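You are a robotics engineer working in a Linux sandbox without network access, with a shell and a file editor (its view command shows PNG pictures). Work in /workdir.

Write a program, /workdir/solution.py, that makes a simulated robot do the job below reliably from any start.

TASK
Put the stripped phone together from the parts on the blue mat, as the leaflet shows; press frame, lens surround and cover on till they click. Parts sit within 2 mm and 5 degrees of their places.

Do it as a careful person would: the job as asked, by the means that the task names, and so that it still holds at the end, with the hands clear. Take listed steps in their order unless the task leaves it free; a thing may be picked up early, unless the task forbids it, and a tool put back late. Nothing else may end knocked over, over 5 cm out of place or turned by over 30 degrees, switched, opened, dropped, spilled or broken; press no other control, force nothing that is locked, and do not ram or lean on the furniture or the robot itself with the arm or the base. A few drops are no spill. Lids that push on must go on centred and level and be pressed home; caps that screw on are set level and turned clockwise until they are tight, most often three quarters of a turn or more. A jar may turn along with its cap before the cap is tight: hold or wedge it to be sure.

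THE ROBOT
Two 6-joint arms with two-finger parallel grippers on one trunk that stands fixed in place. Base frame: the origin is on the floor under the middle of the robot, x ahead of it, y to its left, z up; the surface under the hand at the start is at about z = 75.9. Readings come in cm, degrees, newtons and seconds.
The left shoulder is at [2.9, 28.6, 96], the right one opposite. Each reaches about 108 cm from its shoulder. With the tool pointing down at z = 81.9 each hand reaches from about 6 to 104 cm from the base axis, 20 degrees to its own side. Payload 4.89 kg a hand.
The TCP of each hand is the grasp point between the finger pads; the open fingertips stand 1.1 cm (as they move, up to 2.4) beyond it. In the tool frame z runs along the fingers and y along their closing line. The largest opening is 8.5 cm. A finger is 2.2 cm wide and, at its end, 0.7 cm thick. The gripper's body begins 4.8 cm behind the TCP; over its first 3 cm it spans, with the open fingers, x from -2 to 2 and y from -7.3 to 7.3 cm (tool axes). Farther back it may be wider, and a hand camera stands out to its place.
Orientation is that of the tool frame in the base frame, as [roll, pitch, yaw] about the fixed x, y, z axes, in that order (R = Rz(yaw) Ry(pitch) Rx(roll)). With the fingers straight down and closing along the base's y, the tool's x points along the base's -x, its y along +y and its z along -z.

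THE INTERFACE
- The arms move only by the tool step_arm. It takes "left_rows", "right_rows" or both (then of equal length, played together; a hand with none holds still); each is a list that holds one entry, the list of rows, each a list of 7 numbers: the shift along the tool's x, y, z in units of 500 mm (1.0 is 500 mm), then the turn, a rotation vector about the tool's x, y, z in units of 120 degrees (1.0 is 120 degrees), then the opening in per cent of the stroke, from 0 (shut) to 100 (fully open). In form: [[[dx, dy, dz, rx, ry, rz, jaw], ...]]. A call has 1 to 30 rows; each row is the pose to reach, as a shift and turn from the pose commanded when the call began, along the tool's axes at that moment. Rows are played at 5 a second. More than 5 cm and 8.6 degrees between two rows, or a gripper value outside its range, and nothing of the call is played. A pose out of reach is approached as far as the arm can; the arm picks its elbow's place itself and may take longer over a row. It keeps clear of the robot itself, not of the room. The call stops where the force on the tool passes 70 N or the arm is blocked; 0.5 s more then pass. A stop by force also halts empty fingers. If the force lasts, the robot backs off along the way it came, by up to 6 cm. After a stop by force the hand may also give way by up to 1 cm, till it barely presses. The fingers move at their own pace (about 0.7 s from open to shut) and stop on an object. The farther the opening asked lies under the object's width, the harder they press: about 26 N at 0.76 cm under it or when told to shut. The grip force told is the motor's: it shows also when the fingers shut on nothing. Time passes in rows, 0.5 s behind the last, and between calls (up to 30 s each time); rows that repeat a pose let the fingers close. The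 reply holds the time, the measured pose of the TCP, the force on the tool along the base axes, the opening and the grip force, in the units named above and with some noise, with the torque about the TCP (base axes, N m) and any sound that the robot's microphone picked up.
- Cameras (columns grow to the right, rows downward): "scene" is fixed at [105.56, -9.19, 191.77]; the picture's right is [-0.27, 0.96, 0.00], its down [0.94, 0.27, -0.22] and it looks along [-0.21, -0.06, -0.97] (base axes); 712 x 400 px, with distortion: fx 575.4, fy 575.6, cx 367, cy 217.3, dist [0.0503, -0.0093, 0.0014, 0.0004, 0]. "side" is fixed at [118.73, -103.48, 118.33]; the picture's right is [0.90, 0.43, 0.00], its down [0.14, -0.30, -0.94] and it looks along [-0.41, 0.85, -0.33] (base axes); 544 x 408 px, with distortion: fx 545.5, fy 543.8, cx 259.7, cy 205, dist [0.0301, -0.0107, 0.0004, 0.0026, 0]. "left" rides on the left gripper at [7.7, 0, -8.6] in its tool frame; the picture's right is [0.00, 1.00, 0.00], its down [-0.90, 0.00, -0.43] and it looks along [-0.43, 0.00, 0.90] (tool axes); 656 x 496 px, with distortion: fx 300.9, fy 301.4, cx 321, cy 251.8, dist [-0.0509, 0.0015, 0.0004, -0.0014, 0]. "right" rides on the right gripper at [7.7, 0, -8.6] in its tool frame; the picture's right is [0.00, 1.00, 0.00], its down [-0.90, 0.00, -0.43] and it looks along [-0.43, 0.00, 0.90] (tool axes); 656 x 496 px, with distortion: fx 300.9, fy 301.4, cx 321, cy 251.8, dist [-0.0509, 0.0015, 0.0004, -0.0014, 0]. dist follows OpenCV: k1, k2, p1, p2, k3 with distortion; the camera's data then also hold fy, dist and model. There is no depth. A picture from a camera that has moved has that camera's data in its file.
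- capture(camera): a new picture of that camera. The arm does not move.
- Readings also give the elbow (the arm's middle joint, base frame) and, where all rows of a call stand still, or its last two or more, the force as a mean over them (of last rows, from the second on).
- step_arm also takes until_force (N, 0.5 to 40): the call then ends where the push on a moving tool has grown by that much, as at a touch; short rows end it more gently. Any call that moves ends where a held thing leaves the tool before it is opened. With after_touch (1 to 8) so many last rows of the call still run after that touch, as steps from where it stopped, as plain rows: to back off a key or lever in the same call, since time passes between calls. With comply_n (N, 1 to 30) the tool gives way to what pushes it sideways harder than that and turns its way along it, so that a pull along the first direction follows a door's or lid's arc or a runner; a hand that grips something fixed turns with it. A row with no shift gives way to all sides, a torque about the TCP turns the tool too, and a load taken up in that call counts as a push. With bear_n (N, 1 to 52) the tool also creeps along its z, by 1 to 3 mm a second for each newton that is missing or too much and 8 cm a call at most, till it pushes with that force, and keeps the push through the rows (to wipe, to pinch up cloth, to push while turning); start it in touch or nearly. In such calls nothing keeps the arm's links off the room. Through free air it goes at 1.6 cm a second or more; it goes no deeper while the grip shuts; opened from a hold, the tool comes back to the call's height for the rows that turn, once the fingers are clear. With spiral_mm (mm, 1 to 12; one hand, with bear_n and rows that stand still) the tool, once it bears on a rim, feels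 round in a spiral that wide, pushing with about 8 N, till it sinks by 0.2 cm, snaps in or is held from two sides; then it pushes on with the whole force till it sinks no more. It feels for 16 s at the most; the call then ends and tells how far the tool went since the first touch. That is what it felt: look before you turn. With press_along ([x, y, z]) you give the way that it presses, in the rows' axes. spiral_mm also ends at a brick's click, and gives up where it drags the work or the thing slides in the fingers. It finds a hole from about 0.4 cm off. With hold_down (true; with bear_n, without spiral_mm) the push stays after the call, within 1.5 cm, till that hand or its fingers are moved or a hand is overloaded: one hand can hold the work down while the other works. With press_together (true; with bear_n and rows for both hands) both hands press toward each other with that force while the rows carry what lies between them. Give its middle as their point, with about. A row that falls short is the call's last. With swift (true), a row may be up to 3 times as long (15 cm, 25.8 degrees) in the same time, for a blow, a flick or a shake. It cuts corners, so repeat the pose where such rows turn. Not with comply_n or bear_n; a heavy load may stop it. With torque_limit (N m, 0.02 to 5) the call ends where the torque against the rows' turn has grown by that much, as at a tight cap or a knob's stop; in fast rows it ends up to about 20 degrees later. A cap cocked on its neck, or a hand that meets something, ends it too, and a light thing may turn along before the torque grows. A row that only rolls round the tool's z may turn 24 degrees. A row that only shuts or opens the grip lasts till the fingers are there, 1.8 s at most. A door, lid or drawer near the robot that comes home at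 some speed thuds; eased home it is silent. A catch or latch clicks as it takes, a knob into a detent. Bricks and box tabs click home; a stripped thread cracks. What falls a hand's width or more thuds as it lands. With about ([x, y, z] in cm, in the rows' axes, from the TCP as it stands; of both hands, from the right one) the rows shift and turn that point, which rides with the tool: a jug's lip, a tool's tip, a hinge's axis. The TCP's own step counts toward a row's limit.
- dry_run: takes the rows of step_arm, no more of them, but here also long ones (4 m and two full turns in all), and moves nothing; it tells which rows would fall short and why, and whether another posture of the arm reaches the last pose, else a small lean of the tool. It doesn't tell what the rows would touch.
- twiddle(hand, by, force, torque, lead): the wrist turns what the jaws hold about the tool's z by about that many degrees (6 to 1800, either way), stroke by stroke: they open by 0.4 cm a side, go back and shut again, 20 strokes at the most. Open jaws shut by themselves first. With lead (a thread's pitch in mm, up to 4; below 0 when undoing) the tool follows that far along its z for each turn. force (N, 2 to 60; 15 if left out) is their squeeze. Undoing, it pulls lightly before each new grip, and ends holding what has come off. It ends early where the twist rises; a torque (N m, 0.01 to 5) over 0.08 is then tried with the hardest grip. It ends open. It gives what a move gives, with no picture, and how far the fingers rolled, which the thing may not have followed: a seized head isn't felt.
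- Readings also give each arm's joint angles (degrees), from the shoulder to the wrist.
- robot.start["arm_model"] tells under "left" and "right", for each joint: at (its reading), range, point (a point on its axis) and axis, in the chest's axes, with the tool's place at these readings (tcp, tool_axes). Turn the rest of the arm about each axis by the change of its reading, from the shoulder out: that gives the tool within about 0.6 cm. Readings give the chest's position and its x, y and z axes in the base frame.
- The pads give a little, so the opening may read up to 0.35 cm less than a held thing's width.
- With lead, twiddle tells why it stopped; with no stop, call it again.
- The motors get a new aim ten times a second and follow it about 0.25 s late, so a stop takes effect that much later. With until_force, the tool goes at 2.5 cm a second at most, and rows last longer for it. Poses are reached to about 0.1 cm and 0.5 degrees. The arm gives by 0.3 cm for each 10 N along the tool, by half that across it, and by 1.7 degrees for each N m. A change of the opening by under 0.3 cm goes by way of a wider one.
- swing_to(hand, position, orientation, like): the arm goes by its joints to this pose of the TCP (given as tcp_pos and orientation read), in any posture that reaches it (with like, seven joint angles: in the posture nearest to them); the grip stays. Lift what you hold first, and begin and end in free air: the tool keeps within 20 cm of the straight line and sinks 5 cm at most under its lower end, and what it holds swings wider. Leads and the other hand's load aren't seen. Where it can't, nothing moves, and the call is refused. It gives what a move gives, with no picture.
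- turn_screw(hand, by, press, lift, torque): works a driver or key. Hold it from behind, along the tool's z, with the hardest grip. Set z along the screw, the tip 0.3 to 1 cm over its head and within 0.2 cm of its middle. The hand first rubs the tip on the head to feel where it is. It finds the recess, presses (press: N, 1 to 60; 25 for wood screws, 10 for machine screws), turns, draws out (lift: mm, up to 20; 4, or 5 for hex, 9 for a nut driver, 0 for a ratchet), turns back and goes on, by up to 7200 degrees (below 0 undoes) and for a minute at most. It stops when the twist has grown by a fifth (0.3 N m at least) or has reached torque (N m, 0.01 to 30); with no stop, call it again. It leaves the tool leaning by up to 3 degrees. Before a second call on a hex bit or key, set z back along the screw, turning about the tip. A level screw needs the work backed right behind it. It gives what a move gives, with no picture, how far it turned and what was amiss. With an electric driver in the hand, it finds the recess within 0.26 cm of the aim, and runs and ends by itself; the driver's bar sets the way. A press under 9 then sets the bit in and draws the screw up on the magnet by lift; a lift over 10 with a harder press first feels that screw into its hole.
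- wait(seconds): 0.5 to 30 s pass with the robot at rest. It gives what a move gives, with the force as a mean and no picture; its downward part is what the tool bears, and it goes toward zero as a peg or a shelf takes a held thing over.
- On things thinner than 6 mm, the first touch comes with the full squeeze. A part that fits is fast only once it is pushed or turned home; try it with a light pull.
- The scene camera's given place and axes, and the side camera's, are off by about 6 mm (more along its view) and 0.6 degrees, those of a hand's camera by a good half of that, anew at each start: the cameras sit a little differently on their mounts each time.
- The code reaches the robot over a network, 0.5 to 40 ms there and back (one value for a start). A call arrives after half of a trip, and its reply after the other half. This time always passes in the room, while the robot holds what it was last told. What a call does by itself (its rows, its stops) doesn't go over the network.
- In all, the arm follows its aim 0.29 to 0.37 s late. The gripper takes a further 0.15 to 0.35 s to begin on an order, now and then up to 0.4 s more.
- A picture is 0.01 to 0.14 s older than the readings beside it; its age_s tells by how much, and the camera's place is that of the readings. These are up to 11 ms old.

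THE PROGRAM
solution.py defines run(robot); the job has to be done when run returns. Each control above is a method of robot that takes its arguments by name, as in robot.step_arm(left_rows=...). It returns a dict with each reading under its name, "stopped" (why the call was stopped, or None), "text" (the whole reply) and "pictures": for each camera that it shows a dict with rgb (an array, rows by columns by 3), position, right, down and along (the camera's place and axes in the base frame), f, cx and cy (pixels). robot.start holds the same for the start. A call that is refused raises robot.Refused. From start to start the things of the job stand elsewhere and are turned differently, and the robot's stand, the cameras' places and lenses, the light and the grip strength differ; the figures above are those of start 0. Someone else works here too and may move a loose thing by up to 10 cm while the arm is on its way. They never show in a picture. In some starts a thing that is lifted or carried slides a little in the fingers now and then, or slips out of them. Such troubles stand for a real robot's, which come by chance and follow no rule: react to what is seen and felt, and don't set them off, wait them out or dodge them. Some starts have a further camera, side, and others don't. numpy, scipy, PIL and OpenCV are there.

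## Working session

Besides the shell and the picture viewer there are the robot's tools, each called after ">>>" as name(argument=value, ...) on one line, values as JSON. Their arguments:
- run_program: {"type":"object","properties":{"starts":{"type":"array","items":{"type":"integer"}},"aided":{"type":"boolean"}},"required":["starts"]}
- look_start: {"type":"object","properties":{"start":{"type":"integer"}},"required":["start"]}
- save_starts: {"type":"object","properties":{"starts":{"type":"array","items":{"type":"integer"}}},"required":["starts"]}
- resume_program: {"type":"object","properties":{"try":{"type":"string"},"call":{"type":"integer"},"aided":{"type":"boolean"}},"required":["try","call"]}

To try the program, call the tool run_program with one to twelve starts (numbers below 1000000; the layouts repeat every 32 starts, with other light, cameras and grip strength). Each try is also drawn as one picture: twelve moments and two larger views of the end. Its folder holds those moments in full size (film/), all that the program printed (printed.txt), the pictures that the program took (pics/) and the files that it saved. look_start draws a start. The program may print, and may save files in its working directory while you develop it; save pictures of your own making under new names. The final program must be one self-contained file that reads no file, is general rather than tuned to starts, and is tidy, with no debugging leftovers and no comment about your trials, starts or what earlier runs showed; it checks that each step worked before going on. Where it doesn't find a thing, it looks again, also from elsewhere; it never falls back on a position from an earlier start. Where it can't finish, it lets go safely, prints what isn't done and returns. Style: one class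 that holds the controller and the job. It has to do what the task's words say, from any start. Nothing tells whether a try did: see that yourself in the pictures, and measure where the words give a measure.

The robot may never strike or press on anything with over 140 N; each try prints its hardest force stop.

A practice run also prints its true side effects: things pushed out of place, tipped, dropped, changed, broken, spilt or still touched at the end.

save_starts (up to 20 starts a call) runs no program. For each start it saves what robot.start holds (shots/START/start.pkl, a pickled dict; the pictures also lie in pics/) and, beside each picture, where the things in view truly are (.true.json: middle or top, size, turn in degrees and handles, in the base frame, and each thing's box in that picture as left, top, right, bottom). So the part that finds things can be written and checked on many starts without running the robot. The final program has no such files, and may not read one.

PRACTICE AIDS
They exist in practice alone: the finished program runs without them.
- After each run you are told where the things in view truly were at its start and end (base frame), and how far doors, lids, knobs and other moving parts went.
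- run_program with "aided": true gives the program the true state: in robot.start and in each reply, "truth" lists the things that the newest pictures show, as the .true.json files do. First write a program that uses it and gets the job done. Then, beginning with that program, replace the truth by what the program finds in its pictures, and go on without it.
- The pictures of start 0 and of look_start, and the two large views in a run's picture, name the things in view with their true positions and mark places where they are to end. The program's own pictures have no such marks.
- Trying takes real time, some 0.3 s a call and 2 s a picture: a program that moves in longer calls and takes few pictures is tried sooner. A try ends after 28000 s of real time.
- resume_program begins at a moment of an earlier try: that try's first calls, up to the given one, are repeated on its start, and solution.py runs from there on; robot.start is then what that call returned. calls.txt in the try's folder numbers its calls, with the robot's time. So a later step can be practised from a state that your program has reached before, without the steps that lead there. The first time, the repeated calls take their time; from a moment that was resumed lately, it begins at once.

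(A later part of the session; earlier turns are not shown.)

View /tmp/inner041.png

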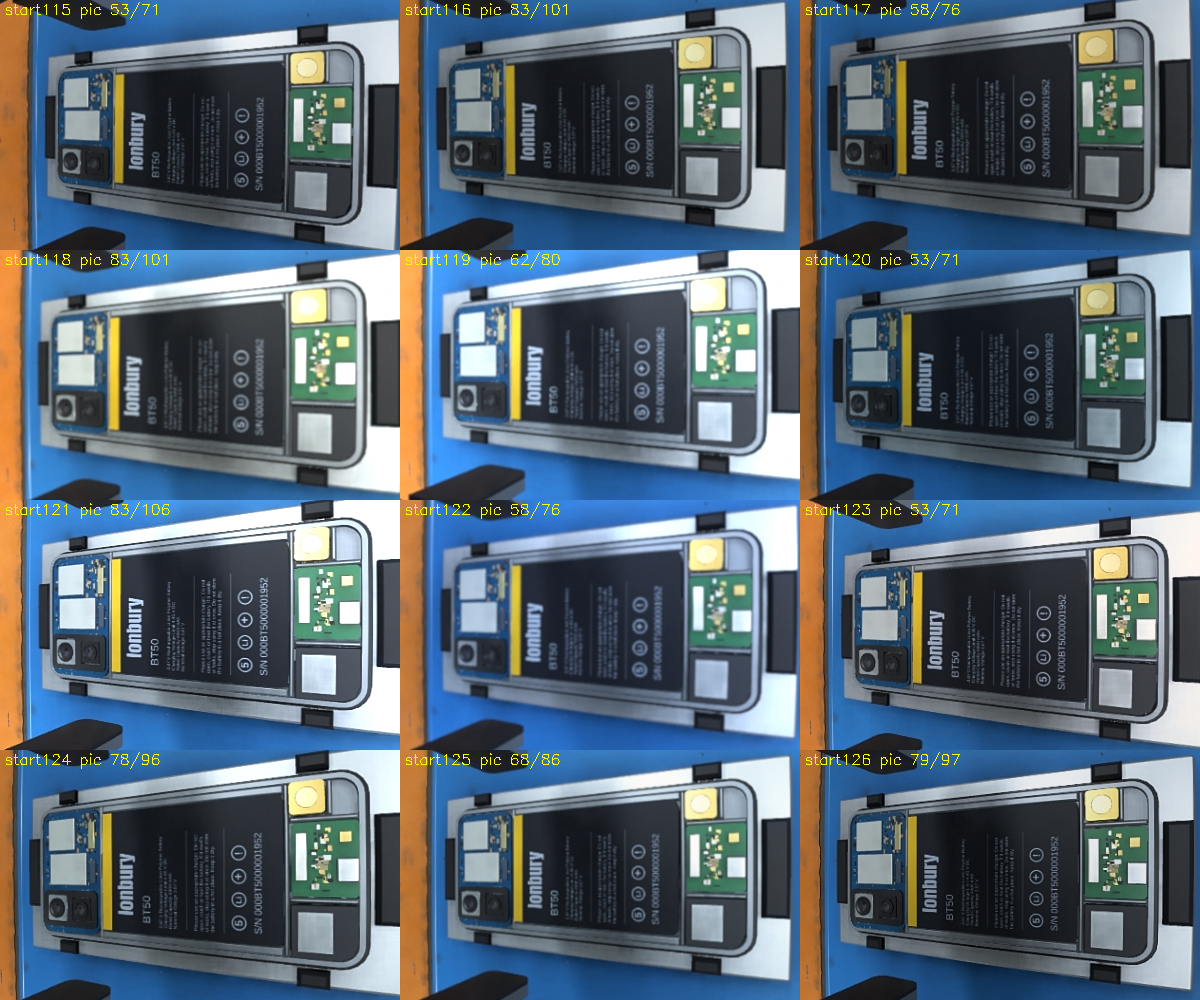

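>>> run_program(starts=[127,128,129,130,131,132,133,134,135,136,137,138])

```text
start 127: the program ran to its end; ended at 758 s after 471 calls; force stops 0; side effects: none; picture: runs/042_start127/film.png
truly, at the start (base frame, cm): logic board middle [80.6, -9.0, 77.5], turned -90.0 degrees; large camera middle [81.3, -16.8, 77.5], turned -90.0 degrees; small camera middle [81.3, -21.8, 77.5], turned -90.0 degrees; socket board middle [75.3, -16.8, 77.5], turned -90.0 degrees; phone loudspeaker middle [75.3, -22.3, 77.5], turned -90.0 degrees; vibration motor middle [68.3, -22.3, 77.5], turned -90.0 degrees; phone battery middle [70.3, -8.5, 77.5], turned -90.0 degrees; inner frame middle [72.8, 16.8, 77.6], turned -90.0 degrees; lens surround middle [68.3, -16.8, 77.5], turned -90.0 degrees; teal phone cover middle [74.6, 28.3, 77.4], turned -90.0 degrees; phone rebuild leaflet middle [65.2, -51.0, 89.2], turned -106.0 degrees; phone chassis middle [72.8, 4.0, 78.2], turned -90.0 degrees; blue repair mat middle [72.8, 4.0, 77.1], turned -90.0 degrees
truly, at the end (base frame, cm): logic board middle [78.6, 4.0, 78.3], turned -90.0 degrees; large camera middle [79.5, 5.9, 78.4], turned -90.0 degrees; small camera middle [77.7, 5.9, 78.4], turned -89.0 degrees; socket board middle [66.3, 3.5, 78.3], turned -90.0 degrees; phone loudspeaker middle [66.3, 6.3, 78.3], turned -90.0 degrees; vibration motor middle [66.8, 1.3, 78.3], turned -89.0 degrees; phone battery middle [72.0, 4.0, 78.3], turned -90.0 degrees; inner frame middle [72.8, 4.0, 78.4], turned -90.0 degrees; lens surround middle [78.6, 6.0, 78.8], turned -90.0 degrees; teal phone cover middle [72.8, 4.0, 78.8], turned -90.0 degrees; phone chassis middle [72.8, 4.0, 78.2], turned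 -90.0 degrees; blue repair mat middle [72.8, 4.0, 77.1], turned -90.0 degrees; phone rebuild leaflet middle [65.2, -51.0, 89.2], turned -106.0 degrees; screw tray middle [92.5, 20.0, 76.6], turned -86.0 degrees; solder reel middle [97.2, 10.0, 77.1], turned -90.0 degrees; jar lid middle [92.0, 37.5, 82.1], turned -90.0 degrees
truly, parts that move: glue remover switch slides from 0 (shut) to 6 (open) mm: 0 at the start, 0 to 0 on the way, 0 at the end; screwdriver swivel turns from 0 (shut) to 360 (open) degrees: 0 at the start, 0 to 0 on the way, 0 at the end; glue remover rod turns from 0 (shut) to 360 (open) degrees: 0 at the start, 0 to 0 on the way, 0 at the end
The phone is put together.

start 128: the program ran to its end; ended at 786 s after 470 calls; force stops 0; side effects: none; picture: runs/042_start128/film.png
truly, at the start (base frame, cm): logic board middle [85.6, -4.0, 77.5], turned -90.0 degrees; large camera middle [86.3, -11.8, 77.5], turned -90.0 degrees; small camera middle [86.3, -16.8, 77.5], turned -90.0 degrees; socket board middle [80.3, -11.8, 77.5], turned -90.0 degrees; phone loudspeaker middle [80.3, -17.3, 77.5], turned -90.0 degrees; vibration motor middle [73.3, -17.3, 77.5], turned -90.0 degrees; phone battery middle [75.3, -3.5, 77.5], turned -90.0 degrees; inner frame middle [77.8, 21.8, 77.6], turned -90.0 degrees; lens surround middle [73.3, -11.8, 77.5], turned -90.0 degrees; teal phone cover middle [79.6, 33.3, 77.4], turned -90.0 degrees; phone rebuild leaflet middle [70.4, -48.5, 89.2], turned -101.0 degrees; phone chassis middle [77.8, 9.0, 78.2], turned -90.0 degrees; blue repair mat middle [77.8, 9.0, 77.1], turned -90.0 degrees; glue remover switch middle [92.8, -26.7, 78.7], slid to 0.0 (shut 0.0, open 0.6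)
truly, at the end (base frame, cm): logic board middle [83.5, 8.9, 78.3], turned -90.0 degrees; large camera middle [84.4, 10.9, 78.4], turned -88.0 degrees; small camera middle [82.7, 11.0, 78.4], turned -90.0 degrees; socket board middle [71.3, 8.6, 78.3], turned -90.0 degrees; phone loudspeaker middle [71.2, 11.3, 78.3], turned -90.0 degrees; vibration motor middle [71.8, 6.2, 78.3], turned -90.0 degrees; phone battery middle [77.0, 9.0, 78.3], turned -90.0 degrees; inner frame middle [77.8, 9.0, 78.4], turned -90.0 degrees; lens surround middle [83.6, 11.0, 78.8], turned -90.0 degrees; teal phone cover middle [77.8, 9.0, 78.8], turned -90.0 degrees; phone chassis middle [77.8, 9.0, 78.2], turned -90.0 degrees; blue repair mat middle [77.8, 9.0, 77.1], turned -90.0 degrees; phone rebuild leaflet middle [70.4, -48.5, 89.2], turned -101.0 degrees; screw tray middle [97.5, 25.0, 76.6], turned -86.0 degrees; solder reel middle [102.2, 15.0, 77.1], turned -90.0 degrees; jar lid middle [97.0, 42.5, 82.1], turned -90.0 degrees
truly, parts that move: glue remover switch slides from 0 (shut) to 6 (open) mm: 0 at the start, 0 to 0 on the way, 0 at the end; screwdriver swivel turns from 0 (shut) to 360 (open) degrees: 0 at the start, 0 to 0 on the way, 0 at the end; glue remover rod turns from 0 (shut) to 360 (open) degrees: 0 at the start, 0 to 0 on the way, 0 at the end
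The phone is put together.

start 129: the program ran to its end; ended at 757 s after 455 calls; force stops 0; side effects: none; picture: runs/042_start129/film.png
truly, at the start (base frame, cm): logic board middle [85.6, 6.0, 77.5], turned -90.0 degrees; large camera middle [86.3, -1.8, 77.5], turned -90.0 degrees; small camera middle [86.3, -6.8, 77.5], turned -90.0 degrees; socket board middle [80.3, -1.8, 77.5], turned -90.0 degrees; phone loudspeaker middle [80.3, -7.3, 77.5], turned -90.0 degrees; vibration motor middle [73.3, -7.3, 77.5], turned -90.0 degrees; phone battery middle [75.3, 6.5, 77.5], turned -90.0 degrees; inner frame middle [77.8, 31.8, 77.6], turned -90.0 degrees; lens surround middle [73.3, -1.8, 77.5], turned -90.0 degrees; teal phone cover middle [79.6, 43.3, 77.4], turned -90.0 degrees; phone rebuild leaflet middle [69.6, -38.0, 89.2], turned -105.0 degrees; phone chassis middle [77.8, 19.0, 78.2], turned -90.0 degrees; blue repair mat middle [77.8, 19.0, 77.1], turned -90.0 degrees; electric glue remover middle [93.3, -17.2, 77.2], turned -38.0 degrees
truly, at the end (base frame, cm): logic board middle [83.6, 18.9, 78.3], turned -90.0 degrees; large camera middle [84.4, 20.9, 78.4], turned -90.0 degrees; socket board middle [71.3, 18.5, 78.3], turned -90.0 degrees; phone loudspeaker middle [71.2, 21.2, 78.3], turned -90.0 degrees; vibration motor middle [71.8, 16.2, 78.3], turned -90.0 degrees; phone battery middle [77.0, 18.9, 78.3], turned -90.0 degrees; inner frame middle [77.9, 18.9, 78.4], turned -90.0 degrees; lens surround middle [83.6, 20.9, 78.8], turned -91.0 degrees; teal phone cover middle [77.9, 18.9, 78.8], turned -90.0 degrees; phone chassis middle [77.9, 18.9, 78.2], turned -90.0 degrees; blue repair mat middle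 [77.8, 19.0, 77.1], turned -90.0 degrees; phone rebuild leaflet middle [69.6, -38.0, 89.2], turned -105.0 degrees; screw tray middle [97.5, 35.0, 76.6], turned -86.0 degrees; solder reel middle [102.2, 25.0, 77.1], turned -90.0 degrees; jar lid middle [97.0, 52.5, 82.1], turned -90.0 degrees; electric glue remover middle [93.3, -17.2, 77.2], turned -38.0 degrees
truly, parts that move: glue remover switch slides from 0 (shut) to 6 (open) mm: 0 at the start, 0 to 0 on the way, 0 at the end; screwdriver swivel turns from 0 (shut) to 360 (open) degrees: 0 at the start, 0 to 0 on the way, 0 at the end; glue remover rod turns from 0 (shut) to 360 (open) degrees: 0 at the start, 0 to 0 on the way, 0 at the end
The phone is put together.

start 130: the program ran to its end; ended at 894 s after 528 calls; force stops 0; side effects: none; picture: runs/042_start130/film.png
truly, at the start (base frame, cm): logic board middle [85.6, -9.0, 77.5], turned -90.0 degrees; large camera middle [86.3, -16.8, 77.5], turned -90.0 degrees; small camera middle [86.3, -21.8, 77.5], turned -90.0 degrees; socket board middle [80.3, -16.8, 77.5], turned -90.0 degrees; phone loudspeaker middle [80.3, -22.3, 77.5], turned -90.0 degrees; vibration motor middle [73.3, -22.3, 77.5], turned -90.0 degrees; phone battery middle [75.3, -8.5, 77.5], turned -90.0 degrees; inner frame middle [77.8, 16.8, 77.6], turned -90.0 degrees; lens surround middle [73.3, -16.8, 77.5], turned -90.0 degrees; teal phone cover middle [79.6, 28.3, 77.4], turned -90.0 degrees; phone rebuild leaflet middle [71.2, -54.1, 89.2], turned -99.0 degrees; phone chassis middle [77.8, 4.0, 78.2], turned -90.0 degrees; blue repair mat middle [77.8, 4.0, 77.1], turned -90.0 degrees
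truly, at the end (base frame, cm): logic board middle [83.5, 3.9, 78.3], turned -90.0 degrees; large camera middle [84.4, 5.9, 78.4], turned -89.0 degrees; socket board middle [71.2, 3.5, 78.3], turned -90.0 degrees; phone loudspeaker middle [71.2, 6.2, 78.3], turned -90.0 degrees; phone battery middle [77.0, 3.9, 78.3], turned -90.0 degrees; inner frame middle [77.8, 3.9, 78.4], turned -90.0 degrees; lens surround middle [83.6, 5.9, 78.8], turned -90.0 degrees; teal phone cover middle [77.8, 3.9, 78.8], turned -90.0 degrees; phone chassis middle [77.8, 3.9, 78.2], turned -90.0 degrees; blue repair mat middle [77.8, 4.0, 77.1], turned -90.0 degrees; phone rebuild leaflet middle [71.2, -54.1, 89.2], turned -99.0 degrees; screw tray middle [97.5, 20.0, 76.6], turned -86.0 degrees; solder reel middle [102.2, 10.0, 77.1], turned -90.0 degrees; jar lid middle [97.0, 37.5, 82.1], turned -90.0 degrees
truly, parts that move: glue remover switch slides from 0 (shut) to 6 (open) mm: 0 at the start, 0 to 0 on the way, 0 at the end; screwdriver swivel turns from 0 (shut) to 360 (open) degrees: 0 at the start, 0 to 0 on the way, 0 at the end; glue remover rod turns from 0 (shut) to 360 (open) degrees: 0 at the start, 0 to 0 on the way, 0 at the end
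The phone is put together.

start 131: the program ran to its end; ended at 756 s after 453 calls; force stops 0; side effects: none; picture: runs/042_start131/film.png
truly, at the start (base frame, cm): logic board middle [80.6, -4.0, 77.5], turned -90.0 degrees; large camera middle [81.3, -11.8, 77.5], turned -90.0 degrees; small camera middle [81.3, -16.8, 77.5], turned -90.0 degrees; socket board middle [75.3, -11.8, 77.5], turned -90.0 degrees; phone loudspeaker middle [75.3, -17.3, 77.5], turned -90.0 degrees; vibration motor middle [68.3, -17.3, 77.5], turned -90.0 degrees; phone battery middle [70.3, -3.5, 77.5], turned -90.0 degrees; inner frame middle [72.8, 21.8, 77.6], turned -90.0 degrees; lens surround middle [68.3, -11.8, 77.5], turned -90.0 degrees; teal phone cover middle [74.6, 33.3, 77.4], turned -90.0 degrees; phone rebuild leaflet middle [64.7, -46.8, 89.2], turned -103.0 degrees; electric glue remover middle [88.3, -27.2, 77.2], turned -38.0 degrees; opened phone middle [91.1, -40.2, 76.6], turned -9.0 degrees; screwdriver swivel middle [94.2, -28.1, 76.8], turned to 0.0 degrees (shut 0.0, open 360.0); glue remover rod middle [94.4, -31.9, 77.3], turned to 0.0 degrees (shut 0.0, open 360.0); phone chassis middle [72.8, 9.0, 78.2], turned -90.0 degrees
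truly, at the end (base frame, cm): logic board middle [78.6, 9.0, 78.3], turned -90.0 degrees; large camera middle [79.4, 11.0, 78.4], turned -90.0 degrees; socket board middle [66.3, 8.6, 78.3], turned -90.0 degrees; phone loudspeaker middle [66.2, 11.3, 78.3], turned -90.0 degrees; phone battery middle [72.0, 9.0, 78.3], turned -90.0 degrees; inner frame middle [72.8, 9.0, 78.4], turned -90.0 degrees; lens surround middle [78.6, 11.0, 78.8], turned -90.0 degrees; teal phone cover middle [72.8, 9.0, 78.8], turned -90.0 degrees; phone chassis middle [72.8, 9.0, 78.2], turned -90.0 degrees; blue repair mat middle [72.8, 9.0, 77.1], turned -90.0 degrees; phone rebuild leaflet middle [64.7, -46.8, 89.2], turned -103.0 degrees; electric glue remover middle [88.3, -27.2, 77.2], turned -38.0 degrees; opened phone middle [91.1, -40.2, 76.6], turned -9.0 degrees; screwdriver swivel middle [94.2, -28.1, 76.8], turned to 0.0 degrees (shut 0.0, open 360.0); glue remover rod middle [94.4, -31.9, 77.3], turned to 0.0 degrees (shut 0.0, open 360.0); red silicone mat top [98.8, -42.5, 76.2], turned -90.0 degrees
truly, parts that move: screwdriver swivel turns from 0 (shut) to 360 (open) degrees: 0 at the start, 0 to 0 on the way, 0 at the end; glue remover rod turns from 0 (shut) to 360 (open) degrees: 0 at the start, 0 to 0 on the way, 0 at the end; glue remover switch slides from 0 (shut) to 6 (open) mm: 0 at the start, 0 to 0 on the way, 0 at the end
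The phone is put together.

start 132: the program ran to its end; ended at 741 s after 456 calls; force stops 0; side effects: none; picture: runs/042_start132/film.png
truly, at the start (base frame, cm): logic board middle [80.6, -4.0, 77.5], turned -90.0 degrees; large camera middle [81.3, -11.8, 77.5], turned -90.0 degrees; small camera middle [81.3, -16.8, 77.5], turned -90.0 degrees; socket board middle [75.3, -11.8, 77.5], turned -90.0 degrees; phone loudspeaker middle [75.3, -17.3, 77.5], turned -90.0 degrees; vibration motor middle [68.3, -17.3, 77.5], turned -90.0 degrees; phone battery middle [70.3, -3.5, 77.5], turned -90.0 degrees; inner frame middle [72.8, 21.8, 77.6], turned -90.0 degrees; lens surround middle [68.3, -11.8, 77.5], turned -90.0 degrees; teal phone cover middle [74.6, 33.3, 77.4], turned -90.0 degrees; phone rebuild leaflet middle [65.0, -49.6, 89.2], turned -104.0 degrees; phone chassis middle [72.8, 9.0, 78.2], turned -90.0 degrees; blue repair mat middle [72.8, 9.0, 77.1], turned -90.0 degrees
truly, at the end (base frame, cm): logic board middle [78.5, 9.0, 78.3], turned -90.0 degrees; large camera middle [79.3, 11.0, 78.4], turned -91.0 degrees; small camera middle [77.6, 11.0, 78.4], turned -90.0 degrees; socket board middle [66.2, 8.5, 78.3], turned -90.0 degrees; phone loudspeaker middle [66.2, 11.3, 78.3], turned -91.0 degrees; vibration motor middle [66.7, 6.3, 78.3], turned -90.0 degrees; phone battery middle [72.0, 9.0, 78.3], turned -90.0 degrees; inner frame middle [72.8, 9.0, 78.4], turned -90.0 degrees; lens surround middle [78.5, 11.0, 78.8], turned -90.0 degrees; teal phone cover middle [72.8, 9.0, 78.8], turned -90.0 degrees; phone chassis middle [72.8, 9.0, 78.2], turned -90.0 degrees; blue repair mat middle [72.8, 9.0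, 77.1], turned -90.0 degrees; phone rebuild leaflet middle [65.0, -49.6, 89.2], turned -104.0 degrees; screw tray middle [92.5, 25.0, 76.6], turned -86.0 degrees; solder reel middle [97.2, 15.0, 77.1], turned -90.0 degrees; jar lid middle [92.0, 42.5, 82.1], turned -90.0 degrees
truly, parts that move: glue remover switch slides from 0 (shut) to 6 (open) mm: 0 at the start, 0 to 0 on the way, 0 at the end; screwdriver swivel turns from 0 (shut) to 360 (open) degrees: 0 at the start, 0 to 0 on the way, 0 at the end; glue remover rod turns from 0 (shut) to 360 (open) degrees: 0 at the start, 0 to 0 on the way, 0 at the end
The phone is put together.

start 133: the program ran to its end; ended at 619 s after 388 calls; force stops 0; side effects: none; picture: runs/042_start133/film.png
truly, at the start (base frame, cm): logic board middle [80.6, 11.0, 77.5], turned -90.0 degrees; large camera middle [81.3, 3.2, 77.5], turned -90.0 degrees; small camera middle [81.3, -1.8, 77.5], turned -90.0 degrees; socket board middle [75.3, 3.2, 77.5], turned -90.0 degrees; phone loudspeaker middle [75.3, -2.3, 77.5], turned -90.0 degrees; vibration motor middle [68.3, -2.3, 77.5], turned -90.0 degrees; phone battery middle [70.3, 11.5, 77.5], turned -90.0 degrees; inner frame middle [72.8, 36.8, 77.6], turned -90.0 degrees; lens surround middle [68.3, 3.2, 77.5], turned -90.0 degrees; teal phone cover middle [74.6, 48.3, 77.4], turned -90.0 degrees; phone rebuild leaflet middle [66.2, -33.6, 89.2], turned -99.0 degrees; phone chassis middle [72.8, 24.0, 78.2], turned -90.0 degrees; blue repair mat middle [72.8, 24.0, 77.1], turned -90.0 degrees; electric glue remover middle [88.3, -12.2, 77.2], turned -38.0 degrees
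truly, at the end (base frame, cm): logic board middle [78.6, 23.9, 78.3], turned -90.0 degrees; large camera middle [79.5, 25.9, 78.4], turned -90.0 degrees; small camera middle [77.7, 25.9, 78.4], turned -90.0 degrees; socket board middle [66.2, 23.5, 78.3], turned -90.0 degrees; phone loudspeaker middle [66.2, 26.2, 78.3], turned -90.0 degrees; vibration motor middle [66.8, 21.2, 78.3], turned -90.0 degrees; phone battery middle [72.0, 23.9, 78.3], turned -90.0 degrees; inner frame middle [72.8, 24.0, 78.4], turned -90.0 degrees; lens surround middle [78.6, 26.0, 78.8], turned -90.0 degrees; teal phone cover middle [72.8, 24.0, 78.8], turned -90.0 degrees; phone chassis middle [72.8, 24.0, 78.2], turned -90.0 degrees; blue repair mat middle [72.8, 24.0, 77.1], turned -90.0 degrees; phone rebuild leaflet middle [66.2, -33.6, 89.2], turned -99.0 degrees; screw tray middle [92.5, 40.0, 76.6], turned -86.0 degrees; solder reel middle [97.2, 30.0, 77.1], turned -90.0 degrees; electric glue remover middle [88.3, -12.2, 77.2], turned -38.0 degrees
truly, parts that move: glue remover switch slides from 0 (shut) to 6 (open) mm: 0 at the start, 0 to 0 on the way, 0 at the end; screwdriver swivel turns from 0 (shut) to 360 (open) degrees: 0 at the start, 0 to 0 on the way, 0 at the end; glue remover rod turns from 0 (shut) to 360 (open) degrees: 0 at the start, 0 to 0 on the way, 0 at the end
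The phone is put together.

start 134: the program ran to its end; ended at 661 s after 394 calls; force stops 0; side effects: none; picture: runs/042_start134/film.png
truly, at the start (base frame, cm): logic board middle [85.6, 6.0, 77.5], turned -90.0 degrees; large camera middle [86.3, -1.8, 77.5], turned -90.0 degrees; small camera middle [86.3, -6.8, 77.5], turned -90.0 degrees; socket board middle [80.3, -1.8, 77.5], turned -90.0 degrees; phone loudspeaker middle [80.3, -7.3, 77.5], turned -90.0 degrees; vibration motor middle [73.3, -7.3, 77.5], turned -90.0 degrees; phone battery middle [75.3, 6.5, 77.5], turned -90.0 degrees; inner frame middle [77.8, 31.8, 77.6], turned -90.0 degrees; lens surround middle [73.3, -1.8, 77.5], turned -90.0 degrees; teal phone cover middle [79.6, 43.3, 77.4], turned -90.0 degrees; phone rebuild leaflet middle [69.2, -36.1, 89.2], turned -104.0 degrees; phone chassis middle [77.8, 19.0, 78.2], turned -90.0 degrees; blue repair mat middle [77.8, 19.0, 77.1], turned -90.0 degrees
truly, at the end (base frame, cm): logic board middle [83.5, 18.9, 78.3], turned -90.0 degrees; large camera middle [84.4, 20.9, 78.4], turned -91.0 degrees; small camera middle [82.6, 20.9, 78.4], turned -90.0 degrees; socket board middle [71.2, 18.5, 78.3], turned -90.0 degrees; phone loudspeaker middle [71.2, 21.2, 78.3], turned -90.0 degrees; vibration motor middle [71.7, 16.2, 78.3], turned -90.0 degrees; phone battery middle [76.9, 19.0, 78.3], turned -90.0 degrees; inner frame middle [77.8, 18.9, 78.4], turned -90.0 degrees; lens surround middle [83.5, 21.0, 78.8], turned -90.0 degrees; teal phone cover middle [77.8, 18.9, 78.8], turned -90.0 degrees; phone chassis middle [77.8, 18.9, 78.2], turned -90.0 degrees; blue repair mat middle [77.8, 19.0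, 77.1], turned -90.0 degrees; phone rebuild leaflet middle [69.2, -36.1, 89.2], turned -104.0 degrees; screw tray middle [97.5, 35.0, 76.6], turned -86.0 degrees; solder reel middle [102.2, 25.0, 77.1], turned -90.0 degrees; jar lid middle [97.0, 52.5, 82.1], turned -90.0 degrees
truly, parts that move: glue remover switch slides from 0 (shut) to 6 (open) mm: 0 at the start, 0 to 0 on the way, 0 at the end; screwdriver swivel turns from 0 (shut) to 360 (open) degrees: 0 at the start, 0 to 0 on the way, 0 at the end; glue remover rod turns from 0 (shut) to 360 (open) degrees: 0 at the start, 0 to 0 on the way, 0 at the end
The phone is put together.

start 135: the program ran to its end; ended at 721 s after 435 calls; force stops 0; side effects: none; picture: runs/042_start135/film.png
truly, at the start (base frame, cm): logic board middle [80.6, 1.0, 77.5], turned -90.0 degrees; large camera middle [81.3, -6.8, 77.5], turned -90.0 degrees; small camera middle [81.3, -11.8, 77.5], turned -90.0 degrees; socket board middle [75.3, -6.8, 77.5], turned -90.0 degrees; phone loudspeaker middle [75.3, -12.3, 77.5], turned -90.0 degrees; vibration motor middle [68.3, -12.3, 77.5], turned -90.0 degrees; phone battery middle [70.3, 1.5, 77.5], turned -90.0 degrees; inner frame middle [72.8, 26.8, 77.6], turned -90.0 degrees; lens surround middle [68.3, -6.8, 77.5], turned -90.0 degrees; teal phone cover middle [74.6, 38.3, 77.4], turned -90.0 degrees; phone chassis middle [72.8, 14.0, 78.2], turned -90.0 degrees; phone rebuild leaflet middle [64.7, -41.5, 89.2], turned -105.0 degrees; blue repair mat middle [72.8, 14.0, 77.1], turned -90.0 degrees
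truly, at the end (base frame, cm): logic board middle [78.5, 14.0, 78.3], turned -90.0 degrees; large camera middle [79.4, 16.0, 78.4], turned -90.0 degrees; socket board middle [66.2, 13.5, 78.3], turned -90.0 degrees; phone loudspeaker middle [66.2, 16.2, 78.3], turned -90.0 degrees; vibration motor middle [66.7, 11.3, 78.3], turned -90.0 degrees; phone battery middle [72.0, 13.9, 78.3], turned -90.0 degrees; inner frame middle [72.8, 13.9, 78.4], turned -90.0 degrees; lens surround middle [78.5, 16.0, 78.8], turned -90.0 degrees; teal phone cover middle [72.8, 13.9, 78.8], turned -90.0 degrees; phone chassis middle [72.8, 13.9, 78.2], turned -90.0 degrees; blue repair mat middle [72.8, 14.0, 77.1], turned -90.0 degrees; phone rebuild leaflet middle [64.7, -41.5, 89.2], turned -105.0 degrees; screw tray middle [92.5, 30.0, 76.6], turned -86.0 degrees; solder reel middle [97.2, 20.0, 77.1], turned -90.0 degrees; jar lid middle [92.0, 47.5, 82.1], turned -90.0 degrees
truly, parts that move: glue remover switch slides from 0 (shut) to 6 (open) mm: 0 at the start, 0 to 0 on the way, 0 at the end; screwdriver swivel turns from 0 (shut) to 360 (open) degrees: 0 at the start, 0 to 0 on the way, 0 at the end; glue remover rod turns from 0 (shut) to 360 (open) degrees: 0 at the start, 0 to 0 on the way, 0 at the end
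The phone is put together.

start 136: the program ran to its end; ended at 796 s after 475 calls; force stops 0; side effects: none; picture: runs/042_start136/film.png
truly, at the start (base frame, cm): logic board middle [85.6, -4.0, 77.5], turned -90.0 degrees; large camera middle [86.3, -11.8, 77.5], turned -90.0 degrees; small camera middle [86.3, -16.8, 77.5], turned -90.0 degrees; socket board middle [80.3, -11.8, 77.5], turned -90.0 degrees; phone loudspeaker middle [80.3, -17.3, 77.5], turned -90.0 degrees; vibration motor middle [73.3, -17.3, 77.5], turned -90.0 degrees; phone battery middle [75.3, -3.5, 77.5], turned -90.0 degrees; inner frame middle [77.8, 21.8, 77.6], turned -90.0 degrees; lens surround middle [73.3, -11.8, 77.5], turned -90.0 degrees; teal phone cover middle [79.6, 33.3, 77.4], turned -90.0 degrees; phone rebuild leaflet middle [70.9, -49.8, 89.2], turned -102.0 degrees; phone chassis middle [77.8, 9.0, 78.2], turned -90.0 degrees; blue repair mat middle [77.8, 9.0, 77.1], turned -90.0 degrees
truly, at the end (base frame, cm): logic board middle [83.5, 9.0, 78.3], turned -90.0 degrees; large camera middle [84.4, 11.0, 78.4], turned -90.0 degrees; small camera middle [82.6, 11.0, 78.4], turned -90.0 degrees; socket board middle [71.2, 8.5, 78.3], turned -90.0 degrees; phone loudspeaker middle [71.2, 11.3, 78.3], turned -90.0 degrees; vibration motor middle [71.7, 6.3, 78.3], turned -90.0 degrees; phone battery middle [77.0, 9.0, 78.3], turned -90.0 degrees; inner frame middle [77.8, 9.0, 78.4], turned -90.0 degrees; lens surround middle [83.5, 11.0, 78.8], turned -90.0 degrees; teal phone cover middle [77.8, 9.0, 78.8], turned -90.0 degrees; phone chassis middle [77.8, 9.0, 78.2], turned -90.0 degrees; blue repair mat middle [77.8, 9.0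, 77.1], turned -90.0 degrees; phone rebuild leaflet middle [70.9, -49.8, 89.2], turned -102.0 degrees; screw tray middle [97.5, 25.0, 76.6], turned -86.0 degrees; solder reel middle [102.2, 15.0, 77.1], turned -90.0 degrees
truly, parts that move: glue remover switch slides from 0 (shut) to 6 (open) mm: 0 at the start, 0 to 0 on the way, 0 at the end; screwdriver swivel turns from 0 (shut) to 360 (open) degrees: 0 at the start, 0 to 0 on the way, 0 at the end; glue remover rod turns from 0 (shut) to 360 (open) degrees: 0 at the start, 0 to 0 on the way, 0 at the end
The phone is put together.

start 137: the program ran to its end; ended at 858 s after 509 calls; force stops 0; side effects: none; picture: runs/042_start137/film.png
truly, at the start (base frame, cm): logic board middle [90.6, 6.0, 77.5], turned -90.0 degrees; large camera middle [91.3, -1.8, 77.5], turned -90.0 degrees; small camera middle [91.3, -6.8, 77.5], turned -90.0 degrees; socket board middle [85.3, -1.8, 77.5], turned -90.0 degrees; phone loudspeaker middle [85.3, -7.3, 77.5], turned -90.0 degrees; vibration motor middle [78.3, -7.3, 77.5], turned -90.0 degrees; phone battery middle [80.3, 6.5, 77.5], turned -90.0 degrees; inner frame middle [82.8, 31.8, 77.6], turned -90.0 degrees; lens surround middle [78.3, -1.8, 77.5], turned -90.0 degrees; teal phone cover middle [84.6, 43.3, 77.4], turned -90.0 degrees; phone rebuild leaflet middle [76.4, -35.7, 89.2], turned -104.0 degrees; phone chassis middle [82.8, 19.0, 78.2], turned -90.0 degrees; blue repair mat middle [82.8, 19.0, 77.1], turned -90.0 degrees
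truly, at the end (base frame, cm): logic board middle [88.6, 18.9, 78.3], turned -90.0 degrees; large camera middle [89.4, 21.0, 78.4], turned -90.0 degrees; small camera middle [87.7, 20.9, 78.4], turned -91.0 degrees; socket board middle [76.3, 18.5, 78.3], turned -90.0 degrees; phone loudspeaker middle [76.3, 21.3, 78.3], turned -90.0 degrees; vibration motor middle [76.8, 16.2, 78.3], turned -91.0 degrees; phone battery middle [82.0, 18.9, 78.3], turned -90.0 degrees; inner frame middle [82.9, 18.9, 78.4], turned -90.0 degrees; lens surround middle [88.6, 20.9, 78.8], turned -90.0 degrees; teal phone cover middle [82.9, 18.9, 78.8], turned -90.0 degrees; phone chassis middle [82.9, 18.9, 78.2], turned -90.0 degrees; blue repair mat middle [82.8, 19.0, 77.1], turned -90.0 degrees; phone rebuild leaflet middle [76.4, -35.7, 89.2], turned -104.0 degrees; screw tray middle [102.5, 35.0, 76.6], turned -86.0 degrees; solder reel middle [107.2, 25.0, 77.1], turned -90.0 degrees; jar lid middle [102.0, 52.5, 82.1], turned -90.0 degrees
truly, parts that move: glue remover switch slides from 0 (shut) to 6 (open) mm: 0 at the start, 0 to 0 on the way, 0 at the end; screwdriver swivel turns from 0 (shut) to 360 (open) degrees: 0 at the start, 0 to 0 on the way, 0 at the end; glue remover rod turns from 0 (shut) to 360 (open) degrees: 0 at the start, 0 to 0 on the way, 0 at the end
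The phone is put together.

start 138: the program ran to its end; ended at 985 s after 582 calls; force stops 0; side effects: none; picture: runs/042_start138/film.png
truly, at the start (base frame, cm): logic board middle [90.6, -4.0, 77.5], turned -90.0 degrees; large camera middle [91.3, -11.8, 77.5], turned -90.0 degrees; small camera middle [91.3, -16.8, 77.5], turned -90.0 degrees; socket board middle [85.3, -11.8, 77.5], turned -90.0 degrees; phone loudspeaker middle [85.3, -17.3, 77.5], turned -90.0 degrees; vibration motor middle [78.3, -17.3, 77.5], turned -90.0 degrees; phone battery middle [80.3, -3.5, 77.5], turned -90.0 degrees; inner frame middle [82.8, 21.8, 77.6], turned -90.0 degrees; lens surround middle [78.3, -11.8, 77.5], turned -90.0 degrees; teal phone cover middle [84.6, 33.3, 77.4], turned -90.0 degrees; phone rebuild leaflet middle [75.2, -49.1, 89.2], turned -103.0 degrees; phone chassis middle [82.8, 9.0, 78.2], turned -90.0 degrees; blue repair mat middle [82.8, 9.0, 77.1], turned -90.0 degrees
truly, at the end (base frame, cm): logic board middle [88.5, 8.9, 78.3], turned -90.0 degrees; large camera middle [89.4, 11.0, 78.4], turned -89.0 degrees; small camera middle [87.6, 10.9, 78.4], turned -90.0 degrees; socket board middle [76.2, 8.6, 78.3], turned -90.0 degrees; phone loudspeaker middle [76.2, 11.3, 78.3], turned -90.0 degrees; vibration motor middle [76.8, 6.3, 78.3], turned -91.0 degrees; phone battery middle [81.9, 8.9, 78.3], turned -90.0 degrees; inner frame middle [82.8, 9.0, 78.4], turned -90.0 degrees; lens surround middle [88.5, 11.0, 78.8], turned -90.0 degrees; teal phone cover middle [82.8, 9.0, 78.8], turned -90.0 degrees; phone chassis middle [82.8, 9.0, 78.2], turned -90.0 degrees; blue repair mat middle [82.8, 9.0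, 77.1], turned -90.0 degrees; phone rebuild leaflet middle [75.2, -49.1, 89.2], turned -103.0 degrees; screw tray middle [102.5, 25.0, 76.6], turned -86.0 degrees; solder reel middle [107.2, 15.0, 77.1], turned -90.0 degrees; jar lid middle [102.0, 42.5, 82.1], turned -90.0 degrees
truly, parts that move: glue remover switch slides from 0 (shut) to 6 (open) mm: 0 at the start, 0 to 0 on the way, 0 at the end; screwdriver swivel turns from 0 (shut) to 360 (open) degrees: 0 at the start, 0 to 0 on the way, 0 at the end; glue remover rod turns from 0 (shut) to 360 (open) degrees: 0 at the start, 0 to 0 on the way, 0 at the end
The phone is put together.
```

```bash
cd /workdir && python3 /tmp/inner.py 042 && cp /tmp/inner.png /tmp/inner042.png && cat runs/04[12]_*/printed.txt | sort | uniq -c; cmp solution.py dev/job_v13.py && cmp solution.py runs/042_start138/solution.py && echo "file is the one tried"; grep -nE "open\(|pickle|truth|imwrite|/workdir" solution.py; awk 'length>120' solution.py | wc -l
```

```text
     24 The phone is put together.
file is the one tried
0
```

View /tmp/inner042.png

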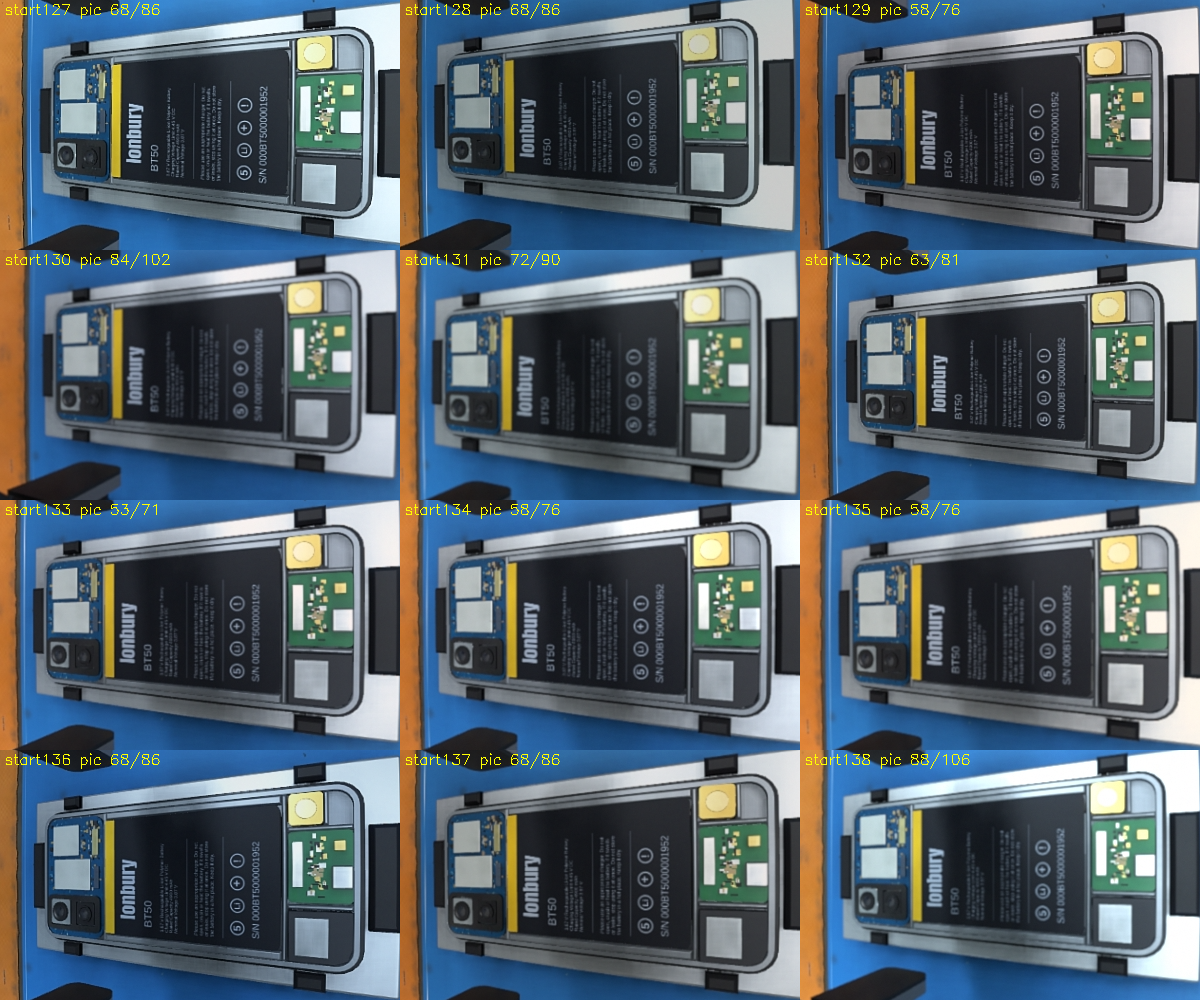

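View /workdir/runs/042_start138/film.png

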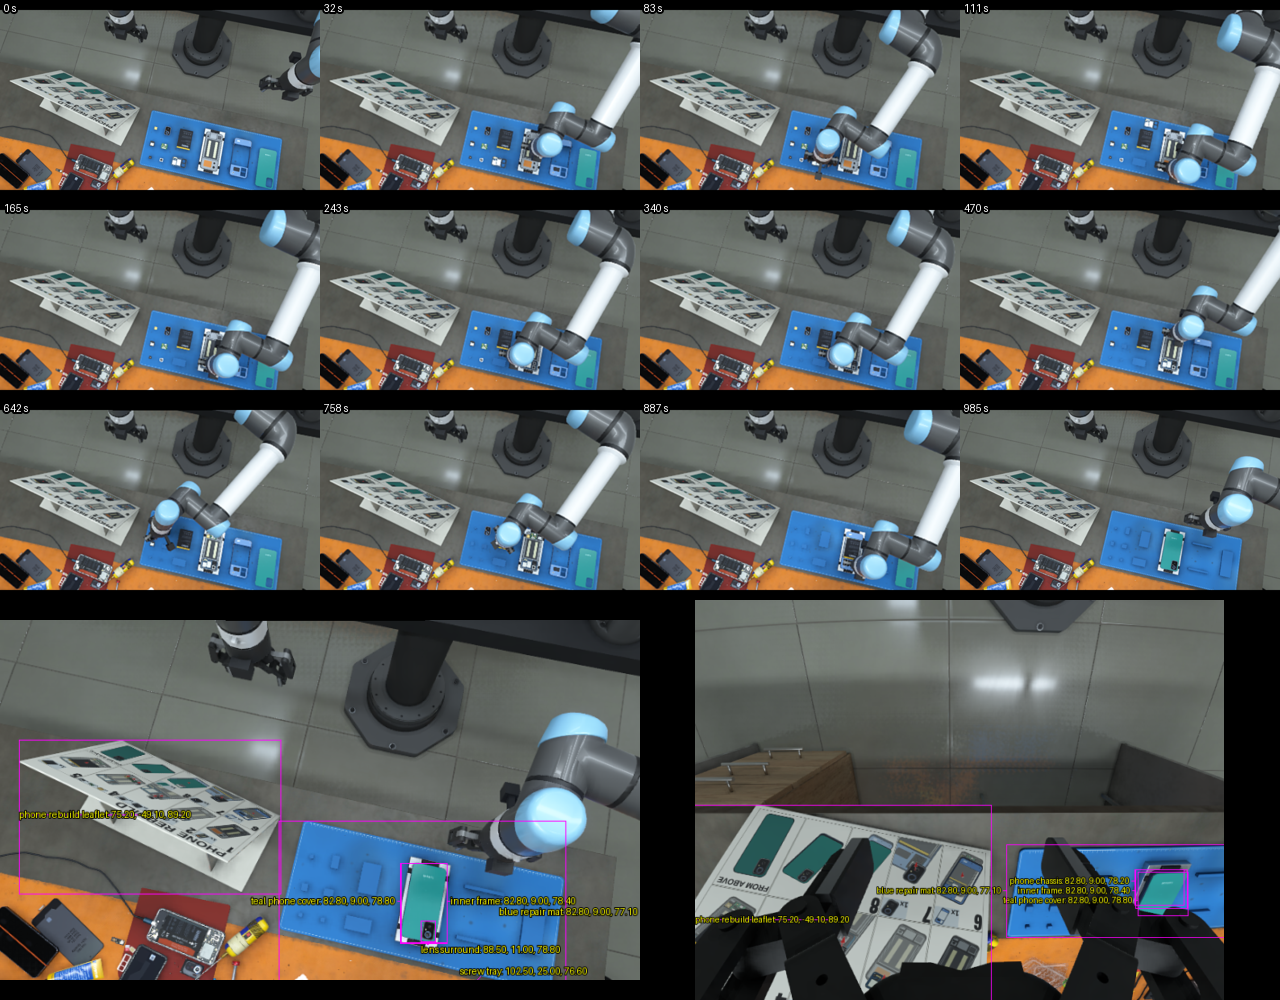

